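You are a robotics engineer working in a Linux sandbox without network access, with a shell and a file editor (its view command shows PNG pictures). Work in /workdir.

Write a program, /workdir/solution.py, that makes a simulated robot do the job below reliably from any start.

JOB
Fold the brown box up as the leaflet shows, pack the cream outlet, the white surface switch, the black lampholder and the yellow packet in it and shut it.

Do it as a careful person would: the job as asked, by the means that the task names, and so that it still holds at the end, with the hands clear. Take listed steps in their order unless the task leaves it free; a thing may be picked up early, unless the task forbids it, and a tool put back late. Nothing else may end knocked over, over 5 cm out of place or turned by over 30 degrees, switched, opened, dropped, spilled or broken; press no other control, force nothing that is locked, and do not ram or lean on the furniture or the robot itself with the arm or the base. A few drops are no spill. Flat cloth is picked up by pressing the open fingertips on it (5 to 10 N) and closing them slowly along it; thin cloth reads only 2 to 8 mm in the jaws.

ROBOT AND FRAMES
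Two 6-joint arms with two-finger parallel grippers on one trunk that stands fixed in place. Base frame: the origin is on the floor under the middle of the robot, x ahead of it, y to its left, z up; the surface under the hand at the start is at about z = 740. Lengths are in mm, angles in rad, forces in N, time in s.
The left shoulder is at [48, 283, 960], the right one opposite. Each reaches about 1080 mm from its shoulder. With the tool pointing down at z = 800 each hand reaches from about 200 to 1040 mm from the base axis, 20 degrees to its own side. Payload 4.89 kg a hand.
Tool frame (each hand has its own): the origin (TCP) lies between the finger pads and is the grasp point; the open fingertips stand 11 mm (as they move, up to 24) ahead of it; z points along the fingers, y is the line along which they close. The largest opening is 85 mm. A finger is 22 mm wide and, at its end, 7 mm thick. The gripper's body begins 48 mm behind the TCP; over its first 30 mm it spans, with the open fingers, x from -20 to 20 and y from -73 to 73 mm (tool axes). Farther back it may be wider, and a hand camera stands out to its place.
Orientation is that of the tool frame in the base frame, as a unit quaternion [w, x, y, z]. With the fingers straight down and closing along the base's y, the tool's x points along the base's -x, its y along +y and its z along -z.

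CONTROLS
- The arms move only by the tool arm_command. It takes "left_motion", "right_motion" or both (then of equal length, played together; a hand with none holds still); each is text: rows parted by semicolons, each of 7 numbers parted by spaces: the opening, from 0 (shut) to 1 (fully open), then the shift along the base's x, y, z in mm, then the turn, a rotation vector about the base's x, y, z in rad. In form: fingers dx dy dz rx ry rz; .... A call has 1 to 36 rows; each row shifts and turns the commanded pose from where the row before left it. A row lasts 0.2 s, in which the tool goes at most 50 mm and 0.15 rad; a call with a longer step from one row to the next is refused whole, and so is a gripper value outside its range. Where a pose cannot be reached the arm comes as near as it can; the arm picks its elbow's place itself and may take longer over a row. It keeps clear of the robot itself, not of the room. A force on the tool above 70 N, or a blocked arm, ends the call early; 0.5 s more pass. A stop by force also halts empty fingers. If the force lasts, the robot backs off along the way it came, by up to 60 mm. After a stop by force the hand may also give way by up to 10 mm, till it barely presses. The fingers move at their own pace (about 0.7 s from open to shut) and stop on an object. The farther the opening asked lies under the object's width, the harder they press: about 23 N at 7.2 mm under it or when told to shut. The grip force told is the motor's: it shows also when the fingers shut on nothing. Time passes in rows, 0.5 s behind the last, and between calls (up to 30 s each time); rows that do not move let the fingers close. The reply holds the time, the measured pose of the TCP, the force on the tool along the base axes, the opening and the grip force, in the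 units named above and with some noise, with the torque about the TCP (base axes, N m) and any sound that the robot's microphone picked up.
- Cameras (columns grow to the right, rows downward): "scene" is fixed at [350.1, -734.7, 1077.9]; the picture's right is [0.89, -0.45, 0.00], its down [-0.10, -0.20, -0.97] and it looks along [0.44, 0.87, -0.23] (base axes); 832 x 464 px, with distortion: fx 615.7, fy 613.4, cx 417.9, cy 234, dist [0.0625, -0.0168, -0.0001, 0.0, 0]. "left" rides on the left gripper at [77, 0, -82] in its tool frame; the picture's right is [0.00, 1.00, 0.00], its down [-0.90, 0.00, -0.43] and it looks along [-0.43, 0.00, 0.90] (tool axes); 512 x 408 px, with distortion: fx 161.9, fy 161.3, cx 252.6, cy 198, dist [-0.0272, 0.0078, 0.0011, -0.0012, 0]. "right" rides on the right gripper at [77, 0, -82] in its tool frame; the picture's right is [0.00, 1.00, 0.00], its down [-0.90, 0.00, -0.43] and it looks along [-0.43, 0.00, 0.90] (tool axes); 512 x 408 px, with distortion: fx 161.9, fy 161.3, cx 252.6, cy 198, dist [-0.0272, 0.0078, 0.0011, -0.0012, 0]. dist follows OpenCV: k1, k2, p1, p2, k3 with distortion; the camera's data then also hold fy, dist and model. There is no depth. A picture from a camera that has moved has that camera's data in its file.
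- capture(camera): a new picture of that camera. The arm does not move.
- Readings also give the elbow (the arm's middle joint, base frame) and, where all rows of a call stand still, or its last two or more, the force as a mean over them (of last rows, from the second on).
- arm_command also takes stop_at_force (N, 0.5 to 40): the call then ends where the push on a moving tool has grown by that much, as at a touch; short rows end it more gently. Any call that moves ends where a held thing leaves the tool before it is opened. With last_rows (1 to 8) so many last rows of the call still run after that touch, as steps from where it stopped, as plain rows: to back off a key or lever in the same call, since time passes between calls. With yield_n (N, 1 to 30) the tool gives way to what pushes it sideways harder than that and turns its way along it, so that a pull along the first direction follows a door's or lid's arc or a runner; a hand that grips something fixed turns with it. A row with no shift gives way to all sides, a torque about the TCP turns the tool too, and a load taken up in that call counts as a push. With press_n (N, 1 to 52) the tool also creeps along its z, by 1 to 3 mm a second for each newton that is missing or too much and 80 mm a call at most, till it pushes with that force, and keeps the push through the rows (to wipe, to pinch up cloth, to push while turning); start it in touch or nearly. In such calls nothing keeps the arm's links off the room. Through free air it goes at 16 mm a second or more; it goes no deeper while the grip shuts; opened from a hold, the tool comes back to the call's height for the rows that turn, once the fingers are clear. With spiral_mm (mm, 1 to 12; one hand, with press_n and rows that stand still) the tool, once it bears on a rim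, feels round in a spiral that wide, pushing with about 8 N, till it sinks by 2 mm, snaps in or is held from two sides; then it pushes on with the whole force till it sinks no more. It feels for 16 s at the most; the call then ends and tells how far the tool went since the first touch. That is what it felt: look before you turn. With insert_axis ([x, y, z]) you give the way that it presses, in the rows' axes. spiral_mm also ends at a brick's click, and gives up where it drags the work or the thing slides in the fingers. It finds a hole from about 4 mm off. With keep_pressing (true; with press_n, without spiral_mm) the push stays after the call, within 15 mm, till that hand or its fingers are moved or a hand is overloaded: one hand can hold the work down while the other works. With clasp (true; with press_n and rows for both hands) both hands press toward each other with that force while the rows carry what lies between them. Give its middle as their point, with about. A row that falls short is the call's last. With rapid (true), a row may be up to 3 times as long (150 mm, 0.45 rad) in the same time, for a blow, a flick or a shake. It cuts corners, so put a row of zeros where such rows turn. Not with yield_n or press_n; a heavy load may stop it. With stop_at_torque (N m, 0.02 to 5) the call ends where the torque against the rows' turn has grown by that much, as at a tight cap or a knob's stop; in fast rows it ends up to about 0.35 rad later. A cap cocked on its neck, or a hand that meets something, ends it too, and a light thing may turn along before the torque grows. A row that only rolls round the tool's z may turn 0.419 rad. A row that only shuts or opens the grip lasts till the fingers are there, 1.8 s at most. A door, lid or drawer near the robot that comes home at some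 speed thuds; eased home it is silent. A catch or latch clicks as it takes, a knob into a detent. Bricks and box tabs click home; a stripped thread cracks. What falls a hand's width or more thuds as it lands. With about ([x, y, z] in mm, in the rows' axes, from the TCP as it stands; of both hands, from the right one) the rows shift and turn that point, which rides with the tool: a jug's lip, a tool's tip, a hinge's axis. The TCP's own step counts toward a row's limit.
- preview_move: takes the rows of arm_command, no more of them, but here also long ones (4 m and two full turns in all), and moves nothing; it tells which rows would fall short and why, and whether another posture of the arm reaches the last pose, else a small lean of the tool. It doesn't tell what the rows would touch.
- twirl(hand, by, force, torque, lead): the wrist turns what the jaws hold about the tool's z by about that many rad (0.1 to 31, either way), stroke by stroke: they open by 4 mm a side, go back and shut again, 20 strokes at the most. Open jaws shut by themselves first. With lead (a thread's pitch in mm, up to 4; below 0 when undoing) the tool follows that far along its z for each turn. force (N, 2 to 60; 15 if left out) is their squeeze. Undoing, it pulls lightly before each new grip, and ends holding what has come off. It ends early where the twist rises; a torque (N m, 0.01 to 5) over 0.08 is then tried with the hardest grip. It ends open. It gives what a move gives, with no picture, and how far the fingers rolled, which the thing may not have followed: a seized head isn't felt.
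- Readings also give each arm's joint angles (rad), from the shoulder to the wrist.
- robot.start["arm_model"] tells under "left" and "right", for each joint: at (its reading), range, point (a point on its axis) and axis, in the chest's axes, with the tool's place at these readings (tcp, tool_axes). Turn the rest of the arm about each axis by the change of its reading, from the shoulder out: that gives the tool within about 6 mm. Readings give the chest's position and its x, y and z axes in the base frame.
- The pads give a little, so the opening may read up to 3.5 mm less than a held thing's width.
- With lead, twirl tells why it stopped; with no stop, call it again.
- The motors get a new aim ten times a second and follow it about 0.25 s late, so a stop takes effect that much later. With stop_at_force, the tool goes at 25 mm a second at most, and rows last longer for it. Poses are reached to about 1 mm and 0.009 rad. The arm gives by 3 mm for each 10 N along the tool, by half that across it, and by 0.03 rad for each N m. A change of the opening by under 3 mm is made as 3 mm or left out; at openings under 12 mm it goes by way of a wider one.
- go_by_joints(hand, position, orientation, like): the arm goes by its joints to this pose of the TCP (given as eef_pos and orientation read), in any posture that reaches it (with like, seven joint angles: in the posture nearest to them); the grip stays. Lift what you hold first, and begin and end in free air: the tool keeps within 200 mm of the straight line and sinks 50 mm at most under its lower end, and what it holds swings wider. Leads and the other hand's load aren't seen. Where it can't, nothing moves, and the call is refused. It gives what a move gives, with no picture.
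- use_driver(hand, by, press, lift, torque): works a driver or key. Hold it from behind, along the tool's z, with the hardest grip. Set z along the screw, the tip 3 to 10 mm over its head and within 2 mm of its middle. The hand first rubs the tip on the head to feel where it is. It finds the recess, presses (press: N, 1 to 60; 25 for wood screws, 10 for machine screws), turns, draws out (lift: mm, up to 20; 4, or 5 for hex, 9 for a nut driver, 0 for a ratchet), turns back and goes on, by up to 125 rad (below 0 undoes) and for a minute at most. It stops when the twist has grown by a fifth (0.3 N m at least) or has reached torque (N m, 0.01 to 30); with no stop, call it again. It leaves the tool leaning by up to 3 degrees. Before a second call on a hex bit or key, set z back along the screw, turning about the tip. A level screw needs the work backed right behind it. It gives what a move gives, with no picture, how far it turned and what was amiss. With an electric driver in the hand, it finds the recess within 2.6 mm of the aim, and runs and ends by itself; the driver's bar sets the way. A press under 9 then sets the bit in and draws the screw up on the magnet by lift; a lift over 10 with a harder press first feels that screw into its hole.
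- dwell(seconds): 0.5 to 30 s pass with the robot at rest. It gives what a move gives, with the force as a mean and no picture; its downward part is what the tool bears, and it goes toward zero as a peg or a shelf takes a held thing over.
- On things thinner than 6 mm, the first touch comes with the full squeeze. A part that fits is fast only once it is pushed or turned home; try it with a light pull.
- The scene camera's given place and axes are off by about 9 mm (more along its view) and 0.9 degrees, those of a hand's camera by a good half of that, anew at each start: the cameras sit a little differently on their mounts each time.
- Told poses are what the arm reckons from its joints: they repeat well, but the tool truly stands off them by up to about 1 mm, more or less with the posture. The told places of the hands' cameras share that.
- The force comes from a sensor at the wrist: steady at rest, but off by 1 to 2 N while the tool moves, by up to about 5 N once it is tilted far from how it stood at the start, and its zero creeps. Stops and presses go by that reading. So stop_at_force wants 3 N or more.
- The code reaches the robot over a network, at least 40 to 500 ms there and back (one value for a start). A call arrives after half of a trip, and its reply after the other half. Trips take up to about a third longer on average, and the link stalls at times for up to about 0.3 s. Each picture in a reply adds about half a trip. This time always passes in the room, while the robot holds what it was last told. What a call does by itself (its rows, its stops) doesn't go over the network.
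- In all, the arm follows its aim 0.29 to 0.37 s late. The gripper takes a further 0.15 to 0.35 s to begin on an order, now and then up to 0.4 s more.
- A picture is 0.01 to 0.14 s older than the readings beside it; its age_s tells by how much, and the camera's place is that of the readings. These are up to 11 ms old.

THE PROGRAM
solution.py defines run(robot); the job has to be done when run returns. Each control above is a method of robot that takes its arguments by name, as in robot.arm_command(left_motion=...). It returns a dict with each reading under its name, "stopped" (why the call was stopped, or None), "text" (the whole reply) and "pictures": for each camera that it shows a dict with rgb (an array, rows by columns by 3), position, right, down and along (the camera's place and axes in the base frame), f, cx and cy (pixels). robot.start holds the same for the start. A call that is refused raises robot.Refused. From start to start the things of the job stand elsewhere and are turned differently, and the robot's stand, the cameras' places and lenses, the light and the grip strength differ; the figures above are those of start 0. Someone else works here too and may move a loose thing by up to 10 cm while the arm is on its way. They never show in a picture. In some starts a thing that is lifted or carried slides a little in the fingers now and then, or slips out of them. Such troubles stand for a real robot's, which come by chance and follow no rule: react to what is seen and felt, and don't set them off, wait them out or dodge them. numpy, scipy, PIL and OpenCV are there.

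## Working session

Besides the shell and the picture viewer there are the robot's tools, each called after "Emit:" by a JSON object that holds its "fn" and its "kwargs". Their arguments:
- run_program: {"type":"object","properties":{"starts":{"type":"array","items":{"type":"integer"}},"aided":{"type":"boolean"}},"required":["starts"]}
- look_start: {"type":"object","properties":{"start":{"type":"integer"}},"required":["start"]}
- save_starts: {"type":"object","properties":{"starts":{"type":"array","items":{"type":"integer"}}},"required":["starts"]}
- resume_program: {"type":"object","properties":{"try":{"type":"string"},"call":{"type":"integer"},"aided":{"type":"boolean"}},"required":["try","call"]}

Start 0 reads:
time_s: 0.0
left_eef_pos: [504.2, 246.9, 1076.8]
left_orientation: [0.0, -0.001, 1.0, -0.001]
left_ft_force: [0.0, 0.0, 0.0]
left_torque: [0.0, 0.0, 0.0]
left_grip_width: 85.2
left_grasp_force: 0.1
left_joint angles: [0.086, -0.068, 0.0, 1.806, 1.738, 1.569, 0.089]
left_elbow: [29.9, 415.9, 1384.0]
right_eef_pos: [678.7, -240.2, 1035.8]
right_orientation: [0.0, 0.0, 1.0, 0.0]
right_ft_force: [0.0, 0.0, 0.0]
right_torque: [0.0, 0.0, 0.0]
right_grip_width: 85.2
right_grasp_force: 0.0
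right_joint angles: [0.073, 0.353, 0.0, 1.428, 1.778, 1.571, 0.073]
right_elbow: [206.0, -402.0, 1359.0]
chest position: [0.2, 0.1, 959.9]
chest axes: [[1.0, 0.0, 0.0], [0.0, 1.0, 0.0], [0.0, 0.0, 1.0]]
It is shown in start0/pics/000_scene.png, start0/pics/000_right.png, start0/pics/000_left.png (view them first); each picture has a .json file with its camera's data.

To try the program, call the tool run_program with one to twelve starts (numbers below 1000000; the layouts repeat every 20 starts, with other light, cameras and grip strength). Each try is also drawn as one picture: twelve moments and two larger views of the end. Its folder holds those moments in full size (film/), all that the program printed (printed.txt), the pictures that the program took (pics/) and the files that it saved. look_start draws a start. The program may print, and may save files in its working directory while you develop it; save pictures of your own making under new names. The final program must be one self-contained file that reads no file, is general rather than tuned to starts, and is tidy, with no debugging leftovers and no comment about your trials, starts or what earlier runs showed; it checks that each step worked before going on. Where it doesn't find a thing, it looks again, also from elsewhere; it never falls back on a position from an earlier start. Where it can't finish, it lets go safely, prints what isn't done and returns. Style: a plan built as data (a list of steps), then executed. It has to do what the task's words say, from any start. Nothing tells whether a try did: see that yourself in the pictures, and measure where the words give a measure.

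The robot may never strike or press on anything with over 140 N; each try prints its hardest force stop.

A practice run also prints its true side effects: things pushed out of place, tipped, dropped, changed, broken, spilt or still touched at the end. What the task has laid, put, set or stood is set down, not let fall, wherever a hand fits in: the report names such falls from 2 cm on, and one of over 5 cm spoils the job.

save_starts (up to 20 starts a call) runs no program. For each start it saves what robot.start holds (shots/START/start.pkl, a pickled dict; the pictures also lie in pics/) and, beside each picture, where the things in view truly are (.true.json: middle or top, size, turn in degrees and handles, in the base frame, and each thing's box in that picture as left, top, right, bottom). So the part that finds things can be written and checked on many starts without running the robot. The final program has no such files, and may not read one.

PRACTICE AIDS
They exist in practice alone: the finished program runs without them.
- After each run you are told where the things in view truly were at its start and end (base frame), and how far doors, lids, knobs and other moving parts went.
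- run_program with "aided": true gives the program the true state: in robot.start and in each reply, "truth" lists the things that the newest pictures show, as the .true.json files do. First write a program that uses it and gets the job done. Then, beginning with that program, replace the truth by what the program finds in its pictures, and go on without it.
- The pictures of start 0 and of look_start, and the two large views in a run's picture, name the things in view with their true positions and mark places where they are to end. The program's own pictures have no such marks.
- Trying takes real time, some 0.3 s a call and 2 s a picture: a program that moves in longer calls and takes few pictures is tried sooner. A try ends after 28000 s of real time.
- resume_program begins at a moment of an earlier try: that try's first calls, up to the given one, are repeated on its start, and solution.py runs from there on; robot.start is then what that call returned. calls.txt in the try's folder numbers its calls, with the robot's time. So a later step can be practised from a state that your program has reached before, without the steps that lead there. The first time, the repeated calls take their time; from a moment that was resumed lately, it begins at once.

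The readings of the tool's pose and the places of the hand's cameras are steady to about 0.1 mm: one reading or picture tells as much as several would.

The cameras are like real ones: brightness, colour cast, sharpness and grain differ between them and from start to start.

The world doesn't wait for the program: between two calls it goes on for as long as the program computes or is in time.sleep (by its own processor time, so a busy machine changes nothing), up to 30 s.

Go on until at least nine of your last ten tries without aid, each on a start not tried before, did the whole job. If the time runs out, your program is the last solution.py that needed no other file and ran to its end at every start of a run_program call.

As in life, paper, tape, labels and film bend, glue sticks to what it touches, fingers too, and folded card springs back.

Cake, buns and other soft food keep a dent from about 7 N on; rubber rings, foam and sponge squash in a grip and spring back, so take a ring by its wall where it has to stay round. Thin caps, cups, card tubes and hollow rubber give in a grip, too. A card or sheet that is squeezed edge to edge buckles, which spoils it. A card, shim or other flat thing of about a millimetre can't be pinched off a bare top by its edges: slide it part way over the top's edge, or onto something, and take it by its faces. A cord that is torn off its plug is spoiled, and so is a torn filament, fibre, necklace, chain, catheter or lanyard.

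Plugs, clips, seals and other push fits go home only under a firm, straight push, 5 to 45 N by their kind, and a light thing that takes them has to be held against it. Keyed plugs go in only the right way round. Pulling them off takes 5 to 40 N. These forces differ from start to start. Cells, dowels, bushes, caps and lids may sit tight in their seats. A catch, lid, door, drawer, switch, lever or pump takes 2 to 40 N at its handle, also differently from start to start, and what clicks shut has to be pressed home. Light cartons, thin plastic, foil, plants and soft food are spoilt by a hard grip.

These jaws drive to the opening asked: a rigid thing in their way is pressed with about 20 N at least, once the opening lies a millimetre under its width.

```bash
cd /workdir; ls -laR . | head -50; cat start0/pics/*.json; nproc; free -g; python3 -V
```

```text
.:
total 16
drwxr-xr-x  4 agent agent 4096 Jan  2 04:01 .
drwxr-xr-x 22 root  root  4096 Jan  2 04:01 ..
drwxr-xr-x  2 agent agent 4096 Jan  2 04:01 pics
drwxr-xr-x  3 agent agent 4096 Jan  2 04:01 start0

./pics:
total 8
drwxr-xr-x 2 agent agent 4096 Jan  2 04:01 .
drwxr-xr-x 4 agent agent 4096 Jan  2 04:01 ..

./start0:
total 12
drwxr-xr-x 3 agent agent 4096 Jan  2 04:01 .
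drwxr-xr-x 4 agent agent 4096 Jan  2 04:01 ..
drwxr-xr-x 2 agent agent 4096 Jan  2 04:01 pics

./start0/pics:
total 1196
drwxr-xr-x 2 agent agent   4096 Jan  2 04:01 .
drwxr-xr-x 3 agent agent   4096 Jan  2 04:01 ..
-rw-r--r-- 1 agent agent    274 Jan  1  1970 000_left.json
-rw-r--r-- 1 agent agent 261936 Jan  1  1970 000_left.png
-rw-r--r-- 1 agent agent    274 Jan  1  1970 000_right.json
-rw-r--r-- 1 agent agent 330548 Jan  1  1970 000_right.png
-rw-r--r-- 1 agent agent    272 Jan  1  1970 000_scene.json
-rw-r--r-- 1 agent agent 609137 Jan  1  1970 000_scene.png
{"position": [427.0, 246.4, 1158.8], "right": [-0.0017, 1.0, -0.0029], "down": [0.9026, 0.0028, 0.4305], "along": [0.4305, -0.0019, -0.9026], "f": 161.9, "cx": 252.6, "cy": 198.0, "fy": 161.3, "dist": [-0.0272, 0.0078, 0.0011, -0.0012, 0], "model": "radial", "age_s": 0.047}{"position": [601.8, -240.5, 1118.7], "right": [0.0005, 1.0, -0.0012], "down": [0.9025, 0.0002, 0.4306], "along": [0.4306, -0.0013, -0.9025], "f": 161.9, "cx": 252.6, "cy": 198.0, "fy": 161.3, "dist": [-0.0272, 0.0078, 0.0011, -0.0012, 0], "model": "radial", "age_s": 0.027}{"position": [350.1, -734.7, 1077.9], "right": [0.8945, -0.447, 0.0], "down": [-0.1009, -0.2019, -0.9742], "along": [0.4355, 0.8715, -0.2257], "f": 615.7, "cx": 417.9, "cy": 234.0, "fy": 613.4, "dist": [0.0625, -0.0168, -0.0001, 0.0, 0], "model": "radial", "age_s": 0.046}2
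               total        used        free      shared  buff/cache   available
Mem:               3           0           3           0           0           3
Swap:              0           0           0
Python 3.13.15
```

View /workdir/start0/pics/000_scene.png

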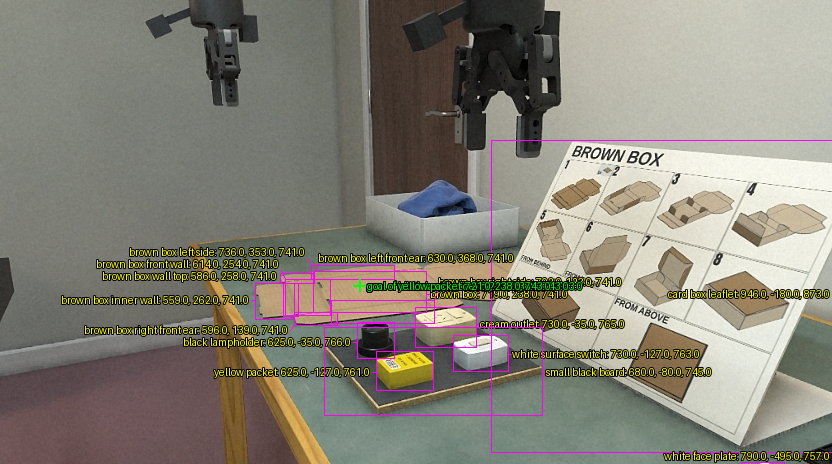

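View /workdir/start0/pics/000_right.png

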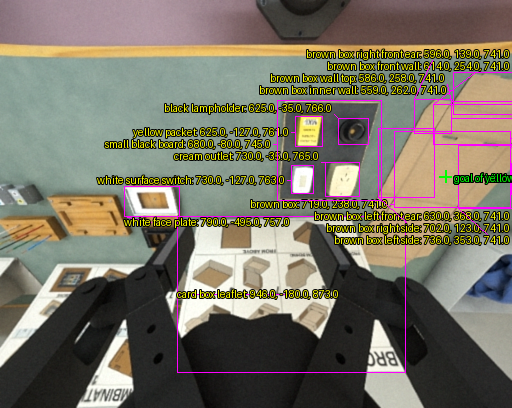

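View /workdir/start0/pics/000_left.png

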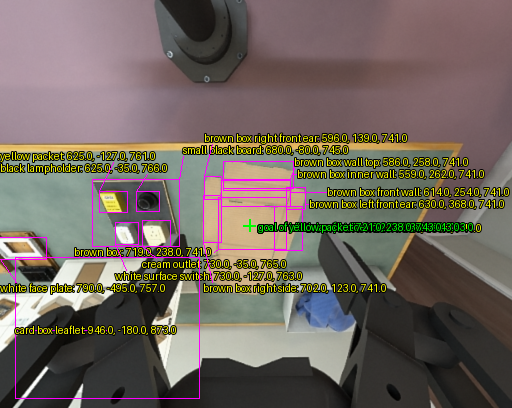

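Emit:
{"fn": "save_starts", "kwargs": {"starts": [0,1,2,3,4,5,6,7,8,9,10,11,12,13,14,15,16,17,18,19]}}

```text
shots/0: start.pkl, pics/000_scene.true.json, pics/000_right.true.json, pics/000_left.true.json
shots/1: start.pkl, pics/000_scene.true.json, pics/000_right.true.json, pics/000_left.true.json
shots/2: start.pkl, pics/000_scene.true.json, pics/000_right.true.json, pics/000_left.true.json
shots/3: start.pkl, pics/000_scene.true.json, pics/000_right.true.json, pics/000_left.true.json
shots/4: start.pkl, pics/000_scene.true.json, pics/000_right.true.json, pics/000_left.true.json
shots/5: start.pkl, pics/000_scene.true.json, pics/000_right.true.json, pics/000_left.true.json
shots/6: start.pkl, pics/000_scene.true.json, pics/000_right.true.json, pics/000_left.true.json
shots/7: start.pkl, pics/000_scene.true.json, pics/000_right.true.json, pics/000_left.true.json
shots/8: start.pkl, pics/000_scene.true.json, pics/000_right.true.json, pics/000_left.true.json
shots/9: start.pkl, pics/000_scene.true.json, pics/000_right.true.json, pics/000_left.true.json
shots/10: start.pkl, pics/000_scene.true.json, pics/000_right.true.json, pics/000_left.true.json
shots/11: start.pkl, pics/000_scene.true.json, pics/000_right.true.json, pics/000_left.true.json
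shots/12: start.pkl, pics/000_scene.true.json, pics/000_right.true.json, pics/000_left.true.json
shots/13: start.pkl, pics/000_scene.true.json, pics/000_right.true.json, pics/000_left.true.json
shots/14: start.pkl, pics/000_scene.true.json, pics/000_right.true.json, pics/000_left.true.json
shots/15: start.pkl, pics/000_scene.true.json, pics/000_right.true.json, pics/000_left.true.json
shots/16: start.pkl, pics/000_scene.true.json, pics/000_right.true.json, pics/000_left.true.json
shots/17: start.pkl, pics/000_scene.true.json, pics/000_right.true.json, pics/000_left.true.json
shots/18: start.pkl, pics/000_scene.true.json, pics/000_right.true.json, pics/000_left.true.json
shots/19: start.pkl, pics/000_scene.true.json, pics/000_right.true.json, pics/000_left.true.json
```

```bash
cd /workdir; ls -R shots/0; python3 -c "
import pickle,json
s=pickle.load(open('shots/0/start.pkl','rb'))
for k,v in s.items():
    if k=='pictures':
        for c,p in v.items(): print(c,{a:(b if a!='rgb' else b.shape) for a,b in p.items()})
    else: print(k,v)
for c in ['scene','left','right']:
    print(c)
    t=json.load(open(f'shots/0/pics/000_{c}.true.json'))
    print(type(t))
    for x in (t if isinstance(t,list) else t.items()): print(x)
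"; pip list 2>/dev/null
```

```text
shots/0:
pics
start.pkl

shots/0/pics:
000_left.json
000_left.png
000_left.true.json
000_right.json
000_right.png
000_right.true.json
000_scene.json
000_scene.png
000_scene.true.json
stopped None
text time_s: 0.0
left_eef_pos: [504.2, 246.9, 1076.8]
left_orientation: [0.0, -0.001, 1.0, -0.001]
left_ft_force: [0.0, 0.0, 0.0]
left_torque: [0.0, 0.0, 0.0]
left_grip_width: 85.2
left_grasp_force: 0.1
left_joint angles: [0.086, -0.068, 0.0, 1.806, 1.738, 1.569, 0.089]
left_elbow: [29.9, 415.9, 1384.0]
right_eef_pos: [678.7, -240.2, 1035.8]
right_orientation: [0.0, 0.0, 1.0, 0.0]
right_ft_force: [0.0, 0.0, 0.0]
right_torque: [0.0, 0.0, 0.0]
right_grip_width: 85.2
right_grasp_force: 0.0
right_joint angles: [0.073, 0.353, 0.0, 1.428, 1.778, 1.571, 0.073]
right_elbow: [206.0, -402.0, 1359.0]
chest position: [0.2, 0.1, 959.9]
chest axes: [[1.0, 0.0, 0.0], [0.0, 1.0, 0.0], [0.0, 0.0, 1.0]]
time_s 0.0
left_eef_pos [504.2, 246.9, 1076.8]
left_orientation [0.0, -0.001, 1.0, -0.001]
left_ft_force [0.0, 0.0, 0.0]
left_torque [0.0, 0.0, 0.0]
left_grip_width 85.2
left_grasp_force 0.1
left_joint angles [0.086, -0.068, 0.0, 1.806, 1.738, 1.569, 0.089]
left_elbow [29.9, 415.9, 1384.0]
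right_eef_pos [678.7, -240.2, 1035.8]
right_orientation [0.0, 0.0, 1.0, 0.0]
right_ft_force [0.0, 0.0, 0.0]
right_torque [0.0, 0.0, 0.0]
right_grip_width 85.2
right_grasp_force 0.0
right_joint angles [0.073, 0.353, 0.0, 1.428, 1.778, 1.571, 0.073]
right_elbow [206.0, -402.0, 1359.0]
chest position [0.2, 0.1, 959.9]
chest axes [[1.0, 0.0, 0.0], [0.0, 1.0, 0.0], [0.0, 0.0, 1.0]]
scene {'position': array([ 350.1, -734.7, 1077.9]), 'right': array([ 0.8945, -0.447 ,  0.    ]), 'down': array([-0.1009, -0.2019, -0.9742]), 'along': array([ 0.4355,  0.8715, -0.2257]), 'f': 615.7, 'cx': 417.9, 'cy': 234.0, 'fy': 613.4, 'dist': array([ 0.0625, -0.0168, -0.0001,  0.    ,  0.    ]), 'model': 'radial', 'age_s': 0.046, 'rgb': (464, 832, 3)}
right {'position': array([ 601.8, -240.5, 1118.7]), 'right': array([ 5.0e-04,  1.0e+00, -1.2e-03]), 'down': array([9.025e-01, 2.000e-04, 4.306e-01]), 'along': array([ 0.4306, -0.0013, -0.9025]), 'f': 161.9, 'cx': 252.6, 'cy': 198.0, 'fy': 161.3, 'dist': array([-0.0272,  0.0078,  0.0011, -0.0012,  0.    ]), 'model': 'radial', 'age_s': 0.027, 'rgb': (408, 512, 3)}
left {'position': array([ 427. ,  246.4, 1158.8]), 'right': array([-0.0017,  1.    , -0.0029]), 'down': array([0.9026, 0.0028, 0.4305]), 'along': array([ 0.4305, -0.0019, -0.9026]), 'f': 161.9, 'cx': 252.6, 'cy': 198.0, 'fy': 161.3, 'dist': array([-0.0272,  0.0078,  0.0011, -0.0012,  0.    ]), 'model': 'radial', 'age_s': 0.047, 'rgb': (408, 512, 3)}
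arm_model {'left': {'at': [0.08622, -0.06894, 0.0, 1.80694, 1.738, 1.56923, 0.08814], 'range': [[-2.96706, 2.96706], [-1.65806, 1.95477], [0.0, 0.0], [0.03491, 2.86234], [-1.15192, 4.76475], [-2.96706, 2.96706], [-3.05433, 3.05433]], 'point': [[60.0, 420.0, 0.0], [48.1, 282.5, 0.0], [48.1, 282.5, 0.0], [30.3, 415.5, 424.0], [415.4, 382.3, 358.7], [404.4, 255.8, 358.7], [504.0, 247.0, 258.7]], 'axis': [[0.0, 0.0, -1.0], [0.086, 0.9963, 0.0], [0.0, 0.0, 0.0], [0.086, 0.9963, 0.0], [-0.086, -0.9963, 0.0], [0.9963, -0.086, -0.0001], [0.0002, 0.0015, 1.0]], 'slides': [False, False, False, False, False, False, False], 'tcp': [504.0, 246.8, 116.7], 'tool_axes': [[-1.0, -0.0021, 0.0002], [-0.0021, 1.0, -0.0015], [-0.0002, -0.0015, -1.0]]}, 'right': {'at': [0.07348, 0.35186, 0.0, 1.42716, 1.77936, 1.5708, 0.0733], 'range': [[-2.96706, 2.96706], [-1.65806, 1.95477], [0.0, 0.0], [0.03491, 2.86234], [-1.15192, 4.76475], [-2.96706, 2.96706], [-3.05433, 3.05433]], 'point': [[60.0, -420.0, 0.0], [49.9, -282.4, 0.0], [49.9, -282.4, 0.0], [205.6, -402.3, 398.9], [588.1, -374.1, 317.9], [578.8, -247.5, 317.9], [678.5, -240.1, 217.9]], 'axis': [[0.0, 0.0, 1.0], [-0.0734, 0.9973, 0.0], [0.0, 0.0, 0.0], [-0.0734, 0.9973, 0.0], [0.0734, -0.9973, 0.0], [-0.9973, -0.0734, -0.0002], [0.0002, 0.0001, -1.0]], 'slides': [False, False, False, False, False, False, False], 'tcp': [678.5, -240.1, 75.8], 'tool_axes': [[-1.0, -0.0001, -0.0002], [-0.0001, 1.0, 0.0001], [0.0002, 0.0001, -1.0]]}}
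scene
<class 'dict'>
('time_s', 0.0)
('things', [{'name': 'brown box', 'centre': [719.0, 238.0, 741.0], 'size': [183.0, 163.0, 3.0], 'yaw': -98.0, 'tilt': 0, 'foot_top_z': [740.0, 743.0], 'box': [313, 271, 426, 312]}, {'name': 'cream outlet', 'centre': [730.0, -35.0, 765.0], 'size': [56.0, 76.0, 31.0], 'yaw': -90.0, 'tilt': 0, 'foot_top_z': [750.0, 781.0], 'box': [415, 307, 476, 347]}, {'name': 'brown box inside', 'top': [721.0, 238.0, 743.0], 'size': [156.0, 126.0], 'yaw': -98.0}, {'name': 'white surface switch', 'centre': [730.0, -127.0, 763.0], 'size': [42.0, 62.0, 27.0], 'yaw': -90.0, 'tilt': 0, 'foot_top_z': [750.0, 776.0], 'box': [453, 335, 508, 371]}, {'name': 'black lampholder', 'centre': [625.0, -35.0, 766.0], 'size': [48.0, 48.0, 33.0], 'yaw': -90.0, 'tilt': 0, 'foot_top_z': [750.0, 783.0], 'box': [357, 322, 394, 358]}, {'name': 'yellow packet', 'centre': [625.0, -127.0, 761.0], 'size': [40.0, 56.0, 22.0], 'yaw': -90.0, 'tilt': 0, 'foot_top_z': [750.0, 772.0], 'box': [376, 351, 433, 390]}, {'name': 'small black board', 'centre': [680.0, -80.0, 745.0], 'size': [190.0, 220.0, 10.0], 'yaw': -90.0, 'tilt': 0, 'foot_top_z': [740.0, 750.0], 'box': [324, 327, 542, 415]}, {'name': 'brown box inner wall', 'centre': [559.0, 262.0, 741.0], 'handles': [[543.0, 264.0, 741.0]], 'moves': 'turns', 'axis': [0.15, 0.99, 0.0], 'pivot': [583.0, 258.0, 741.0], 'now': -0.0, 'shut_open': [90.0, 0.0], 'box': [255, 283, 294, 319]}, {'name': 'card box leaflet', 'centre': [946.0, -180.0, 873.0], 'size': [420.0, 193.0, 265.0], 'yaw': -88.0, 'tilt': 0, 'foot_top_z': [740.0, 1005.0], 'box': [491, 140, 852, 452]}, {'name': 'brown box wall top', 'centre': [586.0, 258.0, 741.0], 'moves': 'turns', 'axis': [0.15, 0.99, 0.0], 'pivot': [590.0, 257.0, 741.0], 'now': -0.0, 'shut_open': [90.0, 0.0],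 'box': [283, 283, 298, 316]}, {'name': 'brown box front wall', 'centre': [614.0, 254.0, 741.0], 'moves': 'turns', 'axis': [0.15, 0.99, 0.0], 'pivot': [638.0, 250.0, 741.0], 'now': -0.0, 'shut_open': [90.0, 0.0], 'box': [285, 279, 330, 315]}, {'name': 'brown box right front ear', 'centre': [596.0, 139.0, 741.0], 'handles': [[574.0, 147.0, 741.0]], 'moves': 'turns', 'axis': [0.15, 0.99, 0.0], 'pivot': [624.0, 134.0, 741.0], 'now': -0.0, 'shut_open': [90.0, 0.0], 'box': [294, 312, 337, 325]}, {'name': 'brown box left front ear', 'centre': [630.0, 368.0, 741.0], 'handles': [[606.0, 362.0, 741.0]], 'moves': 'turns', 'axis': [0.15, 0.99, 0.0], 'pivot': [659.0, 365.0, 741.0], 'now': -0.0, 'shut_open': [90.0, 0.0], 'box': [280, 273, 314, 283]}, {'name': 'white face plate', 'centre': [790.0, -495.0, 757.0], 'size': [118.0, 79.0, 9.0], 'yaw': -90.0, 'tilt': 0, 'foot_top_z': [753.0, 762.0], 'box': [741, 462, 784, 472]}, {'name': 'brown box right side', 'centre': [702.0, 123.0, 741.0], 'moves': 'turns', 'axis': [-0.99, 0.15, 0.0], 'pivot': [705.0, 147.0, 741.0], 'now': 0.0, 'shut_open': [90.0, 0.0], 'box': [331, 300, 434, 323]}, {'name': 'brown box left side', 'centre': [736.0, 353.0, 741.0], 'moves': 'turns', 'axis': [0.99, -0.15, 0.0], 'pivot': [733.0, 328.0, 741.0], 'now': 0.0, 'shut_open': [90.0, 0.0], 'box': [311, 265, 394, 279]}])
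left
<class 'dict'>
('time_s', 0.0)
('things', [{'name': 'brown box', 'centre': [719.0, 238.0, 741.0], 'size': [183.0, 163.0, 3.0], 'yaw': -98.0, 'tilt': 0, 'foot_top_z': [740.0, 743.0], 'box': [218, 197, 286, 249]}, {'name': 'cream outlet', 'centre': [730.0, -35.0, 765.0], 'size': [56.0, 76.0, 31.0], 'yaw': -90.0, 'tilt': 0, 'foot_top_z': [750.0, 781.0], 'box': [142, 220, 170, 246]}, {'name': 'brown box inside', 'top': [721.0, 238.0, 743.0], 'size': [156.0, 126.0], 'yaw': -98.0}, {'name': 'white surface switch', 'centre': [730.0, -127.0, 763.0], 'size': [42.0, 62.0, 27.0], 'yaw': -90.0, 'tilt': 0, 'foot_top_z': [750.0, 776.0], 'box': [115, 222, 138, 244]}, {'name': 'black lampholder', 'centre': [625.0, -35.0, 766.0], 'size': [48.0, 48.0, 33.0], 'yaw': -90.0, 'tilt': 0, 'foot_top_z': [750.0, 783.0], 'box': [136, 191, 159, 211]}, {'name': 'yellow packet', 'centre': [625.0, -127.0, 761.0], 'size': [40.0, 56.0, 22.0], 'yaw': -90.0, 'tilt': 0, 'foot_top_z': [750.0, 772.0], 'box': [99, 191, 127, 212]}, {'name': 'small black board', 'centre': [680.0, -80.0, 745.0], 'size': [190.0, 220.0, 10.0], 'yaw': -90.0, 'tilt': 0, 'foot_top_z': [740.0, 750.0], 'box': [92, 179, 179, 246]}, {'name': 'brown box inner wall', 'centre': [559.0, 262.0, 741.0], 'handles': [[543.0, 264.0, 741.0]], 'moves': 'turns', 'axis': [0.15, 0.99, 0.0], 'pivot': [583.0, 258.0, 741.0], 'now': -0.0, 'shut_open': [90.0, 0.0], 'box': [223, 161, 293, 188]}, {'name': 'card box leaflet', 'centre': [946.0, -180.0, 873.0], 'size': [420.0, 193.0, 265.0], 'yaw': -88.0, 'tilt': 0, 'foot_top_z': [740.0, 1005.0], 'box': [15, 257, 199, 398]}, {'name': 'brown box wall top', 'centre': [586.0, 258.0, 741.0], 'moves': 'turns', 'axis': [0.15, 0.99, 0.0], 'pivot': [590.0, 257.0, 741.0], 'now': -0.0, 'shut_open': [90.0, 0.0], 'box':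 [223, 179, 290, 190]}, {'name': 'brown box front wall', 'centre': [614.0, 254.0, 741.0], 'moves': 'turns', 'axis': [0.15, 0.99, 0.0], 'pivot': [638.0, 250.0, 741.0], 'now': -0.0, 'shut_open': [90.0, 0.0], 'box': [221, 180, 290, 206]}, {'name': 'brown box right front ear', 'centre': [596.0, 139.0, 741.0], 'handles': [[574.0, 147.0, 741.0]], 'moves': 'turns', 'axis': [0.15, 0.99, 0.0], 'pivot': [624.0, 134.0, 741.0], 'now': -0.0, 'shut_open': [90.0, 0.0], 'box': [204, 176, 221, 199]}, {'name': 'brown box left front ear', 'centre': [630.0, 368.0, 741.0], 'handles': [[606.0, 362.0, 741.0]], 'moves': 'turns', 'axis': [0.15, 0.99, 0.0], 'pivot': [659.0, 365.0, 741.0], 'now': -0.0, 'shut_open': [90.0, 0.0], 'box': [286, 187, 305, 209]}, {'name': 'white face plate', 'centre': [790.0, -495.0, 757.0], 'size': [118.0, 79.0, 9.0], 'yaw': -90.0, 'tilt': 0, 'foot_top_z': [753.0, 762.0], 'box': [-13, 237, 46, 259]}, {'name': 'brown box right side', 'centre': [702.0, 123.0, 741.0], 'moves': 'turns', 'axis': [-0.99, 0.15, 0.0], 'pivot': [705.0, 147.0, 741.0], 'now': 0.0, 'shut_open': [90.0, 0.0], 'box': [203, 195, 221, 242]}, {'name': 'brown box left side', 'centre': [736.0, 353.0, 741.0], 'moves': 'turns', 'axis': [0.99, -0.15, 0.0], 'pivot': [733.0, 328.0, 741.0], 'now': 0.0, 'shut_open': [90.0, 0.0], 'box': [274, 206, 302, 250]}])
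right
<class 'dict'>
('time_s', 0.0)
('things', [{'name': 'brown box', 'centre': [719.0, 238.0, 741.0], 'size': [183.0, 163.0, 3.0], 'yaw': -98.0, 'tilt': 0, 'foot_top_z': [740.0, 743.0], 'box': [394, 131, 510, 207]}, {'name': 'cream outlet', 'centre': [730.0, -35.0, 765.0], 'size': [56.0, 76.0, 31.0], 'yaw': -90.0, 'tilt': 0, 'foot_top_z': [750.0, 781.0], 'box': [325, 162, 359, 196]}, {'name': 'brown box inside', 'top': [721.0, 238.0, 743.0], 'size': [156.0, 126.0], 'yaw': -98.0}, {'name': 'white surface switch', 'centre': [730.0, -127.0, 763.0], 'size': [42.0, 62.0, 27.0], 'yaw': -90.0, 'tilt': 0, 'foot_top_z': [750.0, 776.0], 'box': [291, 165, 313, 193]}, {'name': 'black lampholder', 'centre': [625.0, -35.0, 766.0], 'size': [48.0, 48.0, 33.0], 'yaw': -90.0, 'tilt': 0, 'foot_top_z': [750.0, 783.0], 'box': [338, 118, 368, 144]}, {'name': 'yellow packet', 'centre': [625.0, -127.0, 761.0], 'size': [40.0, 56.0, 22.0], 'yaw': -90.0, 'tilt': 0, 'foot_top_z': [750.0, 772.0], 'box': [295, 116, 322, 146]}, {'name': 'small black board', 'centre': [680.0, -80.0, 745.0], 'size': [190.0, 220.0, 10.0], 'yaw': -90.0, 'tilt': 0, 'foot_top_z': [740.0, 750.0], 'box': [277, 100, 381, 200]}, {'name': 'brown box inner wall', 'centre': [559.0, 262.0, 741.0], 'handles': [[543.0, 264.0, 741.0]], 'moves': 'turns', 'axis': [0.15, 0.99, 0.0], 'pivot': [583.0, 258.0, 741.0], 'now': -0.0, 'shut_open': [90.0, 0.0], 'box': [453, 72, 519, 114]}, {'name': 'card box leaflet', 'centre': [946.0, -180.0, 873.0], 'size': [420.0, 193.0, 265.0], 'yaw': -88.0, 'tilt': 0, 'foot_top_z': [740.0, 1005.0], 'box': [177, 216, 405, 372]}, {'name': 'brown box wall top', 'centre': [586.0, 258.0, 741.0], 'moves': 'turns', 'axis': [0.15, 0.99, 0.0], 'pivot': [590.0, 257.0, 741.0], 'now': -0.0, 'shut_open': [90.0, 0.0], 'box':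 [451, 101, 518, 118]}, {'name': 'brown box front wall', 'centre': [614.0, 254.0, 741.0], 'moves': 'turns', 'axis': [0.15, 0.99, 0.0], 'pivot': [638.0, 250.0, 741.0], 'now': -0.0, 'shut_open': [90.0, 0.0], 'box': [433, 104, 518, 144]}, {'name': 'brown box right front ear', 'centre': [596.0, 139.0, 741.0], 'handles': [[574.0, 147.0, 741.0]], 'moves': 'turns', 'axis': [0.15, 0.99, 0.0], 'pivot': [624.0, 134.0, 741.0], 'now': -0.0, 'shut_open': [90.0, 0.0], 'box': [414, 99, 451, 133]}, {'name': 'brown box left front ear', 'centre': [630.0, 368.0, 741.0], 'handles': [[606.0, 362.0, 741.0]], 'moves': 'turns', 'axis': [0.15, 0.99, 0.0], 'pivot': [659.0, 365.0, 741.0], 'now': -0.0, 'shut_open': [90.0, 0.0], 'box': [510, 138, 517, 147]}, {'name': 'white face plate', 'centre': [790.0, -495.0, 757.0], 'size': [118.0, 79.0, 9.0], 'yaw': -90.0, 'tilt': 0, 'foot_top_z': [753.0, 762.0], 'box': [124, 186, 179, 216]}, {'name': 'brown box right side', 'centre': [702.0, 123.0, 741.0], 'moves': 'turns', 'axis': [-0.99, 0.15, 0.0], 'pivot': [705.0, 147.0, 741.0], 'now': 0.0, 'shut_open': [90.0, 0.0], 'box': [378, 128, 434, 197]}, {'name': 'brown box left side', 'centre': [736.0, 353.0, 741.0], 'moves': 'turns', 'axis': [0.99, -0.15, 0.0], 'pivot': [733.0, 328.0, 741.0], 'now': 0.0, 'shut_open': [90.0, 0.0], 'box': [458, 145, 517, 208]}])
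```

View /workdir/shots/0/pics/000_scene.png

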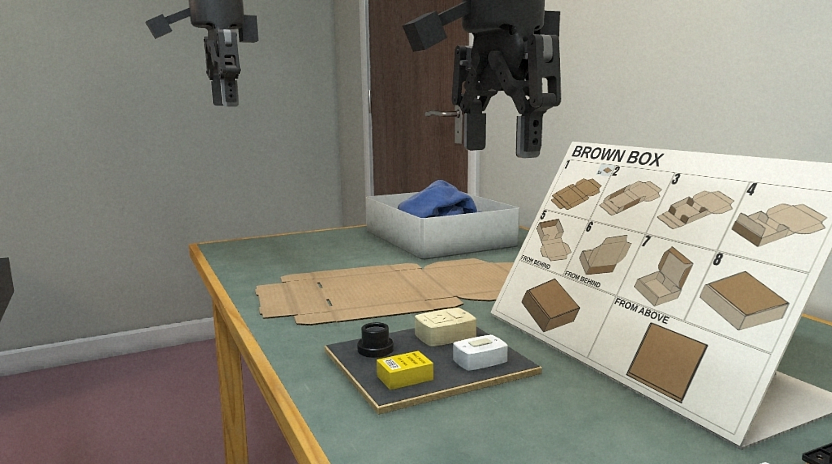

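```bash
cd /workdir; mkdir -p my; python3 -c "
from PIL import Image
im=Image.open('shots/0/pics/000_scene.png').crop((490,135,832,450)); im=im.resize((im.width*4,im.height*4),Image.LANCZOS); im.save('my/leaf.png')
W=Image.new('RGB',(416*4,232*5))
for i in range(20):
    W.paste(Image.open(f'shots/{i}/pics/000_scene.png').resize((416,232),Image.LANCZOS),((i%4)*416,(i//4)*232))
W.save('my/all_scene.png')
for c in ['left','right']:
  W=Image.new('RGB',(384*5,306*4))
  for i in range(20):
    W.paste(Image.open(f'shots/{i}/pics/000_{c}.png').resize((384,306),Image.LANCZOS),((i%5)*384,(i//5)*306))
  W.save(f'my/all_{c}.png')
"
python3 -c "
import json,pickle
for i in range(20):
    T={}
    for c in ['scene','left','right']:
        for t in json.load(open(f'shots/{i}/pics/000_{c}.true.json'))['things']: T[t['name']]=t
    s=pickle.load(open(f'shots/{i}/start.pkl','rb'))
    print(i, s['left_eef_pos'], s['right_eef_pos'], s['chest position'], s['pictures']['scene']['position'])
    for n,t in T.items():
        if 'size' in t and 'centre' in t: print('    ',n,t['centre'],t['size'],t['yaw'],t['foot_top_z'])
"
```

```text
0 [504.2, 246.9, 1076.8] [678.7, -240.2, 1035.8] [0.2, 0.1, 959.9] [ 350.1 -734.7 1077.9]
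     brown box [719.0, 238.0, 741.0] [183.0, 163.0, 3.0] -98.0 [740.0, 743.0]
     cream outlet [730.0, -35.0, 765.0] [56.0, 76.0, 31.0] -90.0 [750.0, 781.0]
     white surface switch [730.0, -127.0, 763.0] [42.0, 62.0, 27.0] -90.0 [750.0, 776.0]
     black lampholder [625.0, -35.0, 766.0] [48.0, 48.0, 33.0] -90.0 [750.0, 783.0]
     yellow packet [625.0, -127.0, 761.0] [40.0, 56.0, 22.0] -90.0 [750.0, 772.0]
     small black board [680.0, -80.0, 745.0] [190.0, 220.0, 10.0] -90.0 [740.0, 750.0]
     card box leaflet [946.0, -180.0, 873.0] [420.0, 193.0, 265.0] -88.0 [740.0, 1005.0]
     white face plate [790.0, -495.0, 757.0] [118.0, 79.0, 9.0] -90.0 [753.0, 762.0]
1 [552.9, 91.1, 995.9] [512.1, -452.7, 997.8] [-0.2, 0.2, 960.2] [  61.2 -830.8 1057.5]
     brown box [487.0, 47.0, 741.0] [183.0, 163.0, 3.0] -92.0 [740.0, 743.0]
     cream outlet [578.0, -187.0, 765.0] [56.0, 76.0, 31.0] -99.0 [750.0, 781.0]
     white surface switch [563.0, -277.0, 763.0] [42.0, 62.0, 27.0] -99.0 [750.0, 776.0]
     black lampholder [474.0, -169.0, 766.0] [48.0, 48.0, 33.0] -99.0 [750.0, 783.0]
     yellow packet [459.0, -260.0, 761.0] [40.0, 56.0, 22.0] -99.0 [750.0, 772.0]
     white face plate [590.0, -645.0, 757.0] [118.0, 79.0, 9.0] -90.0 [753.0, 762.0]
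2 [682.7, 238.3, 1019.9] [633.3, -225.1, 1046.4] [-0.1, -0.0, 959.8] [ 405.4 -848.7 1269.5]
     brown box [623.0, 174.0, 741.0] [183.0, 163.0, 3.0] -86.0 [740.0, 743.0]
     cream outlet [681.0, -154.0, 765.0] [56.0, 76.0, 31.0] -118.0 [750.0, 781.0]
     white surface switch [638.0, -236.0, 763.0] [42.0, 62.0, 27.0] -118.0 [750.0, 776.0]
     black lampholder [588.0, -106.0, 766.0] [48.0, 48.0, 33.0] -118.0 [750.0, 783.0]
     yellow packet [545.0, -187.0, 761.0] [40.0, 56.0, 22.0] -118.0 [750.0, 772.0]
     small black board [616.0, -171.0, 745.0] [190.0, 220.0, 10.0] -118.0 [740.0, 750.0]
3 [623.3, 336.9, 1018.7] [583.8, -218.9, 1010.5] [-0.1, 0.1, 960.1] [ 219.4 -640.4 1057.5]
     brown box [683.0, 255.0, 741.0] [183.0, 163.0, 3.0] -106.0 [740.0, 743.0]
     cream outlet [698.0, -27.0, 765.0] [56.0, 76.0, 31.0] -21.0 [750.0, 781.0]
     white surface switch [784.0, -59.0, 763.0] [42.0, 62.0, 27.0] -21.0 [750.0, 776.0]
     black lampholder [660.0, -125.0, 766.0] [48.0, 48.0, 33.0] -21.0 [750.0, 783.0]
     yellow packet [746.0, -158.0, 761.0] [40.0, 56.0, 22.0] -21.0 [750.0, 772.0]
     small black board [722.0, -90.0, 745.0] [190.0, 220.0, 10.0] -21.0 [740.0, 750.0]
4 [642.1, 81.6, 1007.7] [632.1, -493.0, 1059.9] [-0.0, -0.0, 960.0] [ 109.4 -899.2 1061.1]
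     brown box [496.0, 105.0, 741.0] [183.0, 163.0, 3.0] -93.0 [740.0, 743.0]
     cream outlet [559.0, -236.0, 765.0] [56.0, 76.0, 31.0] -136.0 [750.0, 781.0]
     white surface switch [493.0, -299.0, 763.0] [42.0, 62.0, 27.0] -136.0 [750.0, 776.0]
     black lampholder [486.0, -160.0, 766.0] [48.0, 48.0, 33.0] -136.0 [750.0, 783.0]
     yellow packet [420.0, -224.0, 761.0] [40.0, 56.0, 22.0] -136.0 [750.0, 772.0]
     white face plate [590.0, -595.0, 757.0] [118.0, 79.0, 9.0] -90.0 [753.0, 762.0]
     black module frame [710.0, -595.0, 761.0] [112.0, 73.0, 16.0] -90.0 [753.0, 769.0]
5 [548.5, 230.8, 1047.8] [637.0, -247.3, 1035.5] [-0.0, 0.2, 959.9] [ 255.7  809.2 1101. ]
     brown box [547.0, 238.0, 741.0] [183.0, 163.0, 3.0] -92.0 [740.0, 743.0]
     cream outlet [583.0, -134.0, 765.0] [56.0, 76.0, 31.0] 99.0 [750.0, 781.0]
     white surface switch [568.0, -44.0, 763.0] [42.0, 62.0, 27.0] 99.0 [750.0, 776.0]
     black lampholder [686.0, -118.0, 766.0] [48.0, 48.0, 33.0] 99.0 [750.0, 783.0]
     yellow packet [672.0, -27.0, 761.0] [40.0, 56.0, 22.0] 99.0 [750.0, 772.0]
     card box leaflet [869.0, -185.0, 873.0] [420.0, 193.0, 265.0] -88.0 [740.0, 1005.0]
     small black board [625.0, -82.0, 745.0] [190.0, 220.0, 10.0] 99.0 [740.0, 750.0]
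6 [619.4, 264.6, 1077.3] [704.6, -295.8, 989.9] [0.1, 0.2, 959.9] [  38.3 -654.5 1102.3]
     brown box [572.0, 191.0, 741.0] [183.0, 163.0, 3.0] -83.0 [740.0, 743.0]
     cream outlet [442.0, -70.0, 765.0] [56.0, 76.0, 31.0] 24.0 [750.0, 781.0]
     white surface switch [526.0, -33.0, 763.0] [42.0, 62.0, 27.0] 24.0 [750.0, 776.0]
     black lampholder [485.0, -166.0, 766.0] [48.0, 48.0, 33.0] 24.0 [750.0, 783.0]
     yellow packet [569.0, -128.0, 761.0] [40.0, 56.0, 22.0] 24.0 [750.0, 772.0]
     card box leaflet [789.0, -197.0, 873.0] [420.0, 193.0, 265.0] -85.0 [740.0, 1005.0]
     black module frame [760.0, -495.0, 761.0] [112.0, 73.0, 16.0] -90.0 [753.0, 769.0]
     white face plate [640.0, -495.0, 757.0] [118.0, 79.0, 9.0] -90.0 [753.0, 762.0]
     small black board [503.0, -97.0, 745.0] [190.0, 220.0, 10.0] 24.0 [740.0, 750.0]
7 [583.7, 238.5, 1065.7] [632.6, -255.8, 973.2] [-0.0, 0.0, 959.9] [ 349.6  874.1 1093.1]
     brown box [503.0, 207.0, 741.0] [183.0, 163.0, 3.0] -81.0 [740.0, 743.0]
     cream outlet [558.0, -167.0, 765.0] [56.0, 76.0, 31.0] -159.0 [750.0, 781.0]
     white surface switch [472.0, -200.0, 763.0] [42.0, 62.0, 27.0] -159.0 [750.0, 776.0]
     black lampholder [521.0, -69.0, 766.0] [48.0, 48.0, 33.0] -159.0 [750.0, 783.0]
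     yellow packet [435.0, -102.0, 761.0] [40.0, 56.0, 22.0] -159.0 [750.0, 772.0]
     card box leaflet [824.0, -172.0, 873.0] [420.0, 193.0, 265.0] -100.0 [740.0, 1005.0]
     small black board [499.0, -137.0, 745.0] [190.0, 220.0, 10.0] -159.0 [740.0, 750.0]
     white face plate [640.0, -495.0, 757.0] [118.0, 79.0, 9.0] -90.0 [753.0, 762.0]
     black module frame [760.0, -495.0, 761.0] [112.0, 73.0, 16.0] -90.0 [753.0, 769.0]
8 [553.6, 86.3, 1001.7] [573.4, -307.5, 1081.5] [0.1, 0.1, 960.1] [ 223.  -693.1 1182.9]
     brown box [671.0, 130.0, 741.0] [183.0, 163.0, 3.0] -100.0 [740.0, 743.0]
     cream outlet [648.0, -156.0, 765.0] [56.0, 76.0, 31.0] -49.0 [750.0, 781.0]
     white surface switch [708.0, -225.0, 763.0] [42.0, 62.0, 27.0] -49.0 [750.0, 776.0]
     black lampholder [569.0, -225.0, 766.0] [48.0, 48.0, 33.0] -49.0 [750.0, 783.0]
     yellow packet [629.0, -295.0, 761.0] [40.0, 56.0, 22.0] -49.0 [750.0, 772.0]
     small black board [640.0, -223.0, 745.0] [190.0, 220.0, 10.0] -49.0 [740.0, 750.0]
9 [624.7, 250.1, 1015.1] [600.0, -362.3, 982.2] [-0.1, 0.1, 959.9] [ 347.9  750.6 1142.8]
     brown box [683.0, 150.0, 741.0] [183.0, 163.0, 3.0] -120.0 [740.0, 743.0]
     cream outlet [712.0, -235.0, 765.0] [56.0, 76.0, 31.0] 168.0 [750.0, 781.0]
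     white surface switch [622.0, -216.0, 763.0] [42.0, 62.0, 27.0] 168.0 [750.0, 776.0]
     black lampholder [734.0, -133.0, 766.0] [48.0, 48.0, 33.0] 168.0 [750.0, 783.0]
     yellow packet [644.0, -113.0, 761.0] [40.0, 56.0, 22.0] 168.0 [750.0, 772.0]
     small black board [678.0, -177.0, 745.0] [190.0, 220.0, 10.0] 168.0 [740.0, 750.0]
10 [554.0, 309.6, 1080.2] [515.6, -220.8, 995.5] [-0.1, -0.1, 960.0] [ 215.8  695.4 1128.1]
     brown box [678.0, 210.0, 741.0] [183.0, 163.0, 3.0] -88.0 [740.0, 743.0]
     cream outlet [756.0, -19.0, 765.0] [56.0, 76.0, 31.0] -80.0 [750.0, 781.0]
     white surface switch [773.0, -109.0, 763.0] [42.0, 62.0, 27.0] -80.0 [750.0, 776.0]
     black lampholder [653.0, -37.0, 766.0] [48.0, 48.0, 33.0] -80.0 [750.0, 783.0]
     yellow packet [669.0, -128.0, 761.0] [40.0, 56.0, 22.0] -80.0 [750.0, 772.0]
     small black board [715.0, -72.0, 745.0] [190.0, 220.0, 10.0] -80.0 [740.0, 750.0]
11 [587.9, 245.9, 1035.5] [681.7, -345.0, 1039.1] [-0.1, 0.1, 960.0] [ 170.5  944.4 1071.1]
     brown box [685.0, 244.0, 741.0] [183.0, 163.0, 3.0] 30.0 [740.0, 743.0]
     cream outlet [532.0, -76.0, 765.0] [56.0, 76.0, 31.0] 8.0 [750.0, 781.0]
     white surface switch [624.0, -64.0, 763.0] [42.0, 62.0, 27.0] 8.0 [750.0, 776.0]
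     black lampholder [546.0, -180.0, 766.0] [48.0, 48.0, 33.0] 8.0 [750.0, 783.0]
     yellow packet [637.0, -168.0, 761.0] [40.0, 56.0, 22.0] 8.0 [750.0, 772.0]
     white face plate [740.0, -495.0, 757.0] [118.0, 79.0, 9.0] -90.0 [753.0, 762.0]
     card box leaflet [919.0, -188.0, 873.0] [420.0, 193.0, 265.0] -108.0 [740.0, 1005.0]
12 [559.5, 30.3, 1073.3] [557.8, -425.7, 1052.7] [0.2, 0.2, 960.2] [  98.7  595.7 1044.1]
     brown box [548.0, 36.0, 741.0] [183.0, 163.0, 3.0] -91.0 [740.0, 743.0]
     cream outlet [510.0, -324.0, 765.0] [56.0, 76.0, 31.0] 80.0 [750.0, 781.0]
     white surface switch [526.0, -234.0, 763.0] [42.0, 62.0, 27.0] 80.0 [750.0, 776.0]
     black lampholder [613.0, -343.0, 766.0] [48.0, 48.0, 33.0] 80.0 [750.0, 783.0]
     yellow packet [629.0, -252.0, 761.0] [40.0, 56.0, 22.0] 80.0 [750.0, 772.0]
     small black board [567.0, -289.0, 745.0] [190.0, 220.0, 10.0] 80.0 [740.0, 750.0]
13 [622.2, 388.3, 1038.6] [545.3, -130.4, 983.2] [-0.2, -0.1, 960.0] [-118.1 -750.2 1373.3]
     brown box [641.0, 284.0, 741.0] [183.0, 163.0, 3.0] -97.0 [740.0, 743.0]
     cream outlet [687.0, -113.0, 765.0] [56.0, 76.0, 31.0] 178.0 [750.0, 781.0]
     white surface switch [595.0, -110.0, 763.0] [42.0, 62.0, 27.0] 178.0 [750.0, 776.0]
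     black lampholder [691.0, -8.0, 766.0] [48.0, 48.0, 33.0] 178.0 [750.0, 783.0]
     yellow packet [599.0, -6.0, 761.0] [40.0, 56.0, 22.0] 178.0 [750.0, 772.0]
     small black board [644.0, -62.0, 745.0] [190.0, 220.0, 10.0] 178.0 [740.0, 750.0]
14 [538.8, 155.5, 1060.7] [640.9, -398.1, 1034.6] [-0.2, -0.1, 959.9] [  61.9  654.8 1174.7]
     brown box [462.0, 131.0, 741.0] [183.0, 163.0, 3.0] -102.0 [740.0, 743.0]
     cream outlet [492.0, -157.0, 765.0] [56.0, 76.0, 31.0] -17.0 [750.0, 781.0]
     white surface switch [581.0, -183.0, 763.0] [42.0, 62.0, 27.0] -17.0 [750.0, 776.0]
     black lampholder [462.0, -258.0, 766.0] [48.0, 48.0, 33.0] -17.0 [750.0, 783.0]
     yellow packet [551.0, -284.0, 761.0] [40.0, 56.0, 22.0] -17.0 [750.0, 772.0]
     card box leaflet [822.0, -241.0, 873.0] [420.0, 193.0, 265.0] -86.0 [740.0, 1005.0]
     white face plate [590.0, -595.0, 757.0] [118.0, 79.0, 9.0] -90.0 [753.0, 762.0]
     black module frame [710.0, -595.0, 761.0] [112.0, 73.0, 16.0] -90.0 [753.0, 769.0]
     small black board [521.0, -218.0, 745.0] [190.0, 220.0, 10.0] -17.0 [740.0, 750.0]
15 [607.1, 254.6, 1038.1] [659.4, -346.2, 1081.0] [0.1, -0.0, 959.8] [ 393.3 -907.4 1149.8]
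     brown box [674.0, 127.0, 741.0] [183.0, 163.0, 3.0] -117.0 [740.0, 743.0]
     cream outlet [730.0, -135.0, 765.0] [56.0, 76.0, 31.0] -90.0 [750.0, 781.0]
     white surface switch [730.0, -227.0, 763.0] [42.0, 62.0, 27.0] -90.0 [750.0, 776.0]
     black lampholder [625.0, -135.0, 766.0] [48.0, 48.0, 33.0] -90.0 [750.0, 783.0]
     yellow packet [625.0, -227.0, 761.0] [40.0, 56.0, 22.0] -90.0 [750.0, 772.0]
     small black board [680.0, -180.0, 745.0] [190.0, 220.0, 10.0] -90.0 [740.0, 750.0]
16 [576.7, 434.2, 1052.9] [579.4, -171.6, 1018.4] [0.1, -0.1, 959.9] [ 111.2  801.  1040.8]
     brown box [526.0, 266.0, 741.0] [183.0, 163.0, 3.0] -98.0 [740.0, 743.0]
     cream outlet [453.0, -52.0, 765.0] [56.0, 76.0, 31.0] 86.0 [750.0, 781.0]
     white surface switch [459.0, 39.0, 763.0] [42.0, 62.0, 27.0] 86.0 [750.0, 776.0]
     black lampholder [557.0, -60.0, 766.0] [48.0, 48.0, 33.0] 86.0 [750.0, 783.0]
     yellow packet [564.0, 32.0, 761.0] [40.0, 56.0, 22.0] 86.0 [750.0, 772.0]
     card box leaflet [753.0, -126.0, 873.0] [420.0, 193.0, 265.0] -96.0 [740.0, 1005.0]
     small black board [506.0, -11.0, 745.0] [190.0, 220.0, 10.0] 86.0 [740.0, 750.0]
     white face plate [590.0, -445.0, 757.0] [118.0, 79.0, 9.0] -90.0 [753.0, 762.0]
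17 [577.9, 224.5, 978.2] [502.8, -247.5, 1082.8] [-0.0, 0.1, 960.2] [ 115.  -628.  1126.1]
     brown box [594.0, 176.0, 741.0] [183.0, 163.0, 3.0] -77.0 [740.0, 743.0]
     cream outlet [575.0, -60.0, 765.0] [56.0, 76.0, 31.0] -51.0 [750.0, 781.0]
     white surface switch [634.0, -131.0, 763.0] [42.0, 62.0, 27.0] -51.0 [750.0, 776.0]
     black lampholder [494.0, -126.0, 766.0] [48.0, 48.0, 33.0] -51.0 [750.0, 783.0]
     yellow packet [553.0, -197.0, 761.0] [40.0, 56.0, 22.0] -51.0 [750.0, 772.0]
18 [691.8, 315.1, 1053.7] [617.4, -227.4, 995.3] [-0.1, -0.0, 960.1] [ 208.2  691.1 1137.1]
     brown box [560.0, 146.0, 741.0] [183.0, 163.0, 3.0] -95.0 [740.0, 743.0]
     cream outlet [655.0, -105.0, 765.0] [56.0, 76.0, 31.0] -87.0 [750.0, 781.0]
     white surface switch [661.0, -197.0, 763.0] [42.0, 62.0, 27.0] -87.0 [750.0, 776.0]
     black lampholder [550.0, -111.0, 766.0] [48.0, 48.0, 33.0] -87.0 [750.0, 783.0]
     yellow packet [556.0, -203.0, 761.0] [40.0, 56.0, 22.0] -87.0 [750.0, 772.0]
     small black board [608.0, -153.0, 745.0] [190.0, 220.0, 10.0] -87.0 [740.0, 750.0]
     card box leaflet [894.0, -207.0, 873.0] [420.0, 193.0, 265.0] -97.0 [740.0, 1005.0]
19 [561.2, 243.2, 1031.9] [648.3, -347.0, 1017.8] [-0.0, -0.2, 960.1] [ 195.3 -758.7 1236.4]
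     brown box [603.0, 178.0, 741.0] [183.0, 163.0, 3.0] 18.0 [740.0, 743.0]
     cream outlet [555.0, -231.0, 765.0] [56.0, 76.0, 31.0] 86.0 [750.0, 781.0]
     white surface switch [562.0, -139.0, 763.0] [42.0, 62.0, 27.0] 86.0 [750.0, 776.0]
     black lampholder [660.0, -239.0, 766.0] [48.0, 48.0, 33.0] 86.0 [750.0, 783.0]
     yellow packet [666.0, -147.0, 761.0] [40.0, 56.0, 22.0] 86.0 [750.0, 772.0]
     small black board [608.0, -190.0, 745.0] [190.0, 220.0, 10.0] 86.0 [740.0, 750.0]
     white face plate [740.0, -545.0, 757.0] [118.0, 79.0, 9.0] -90.0 [753.0, 762.0]
```

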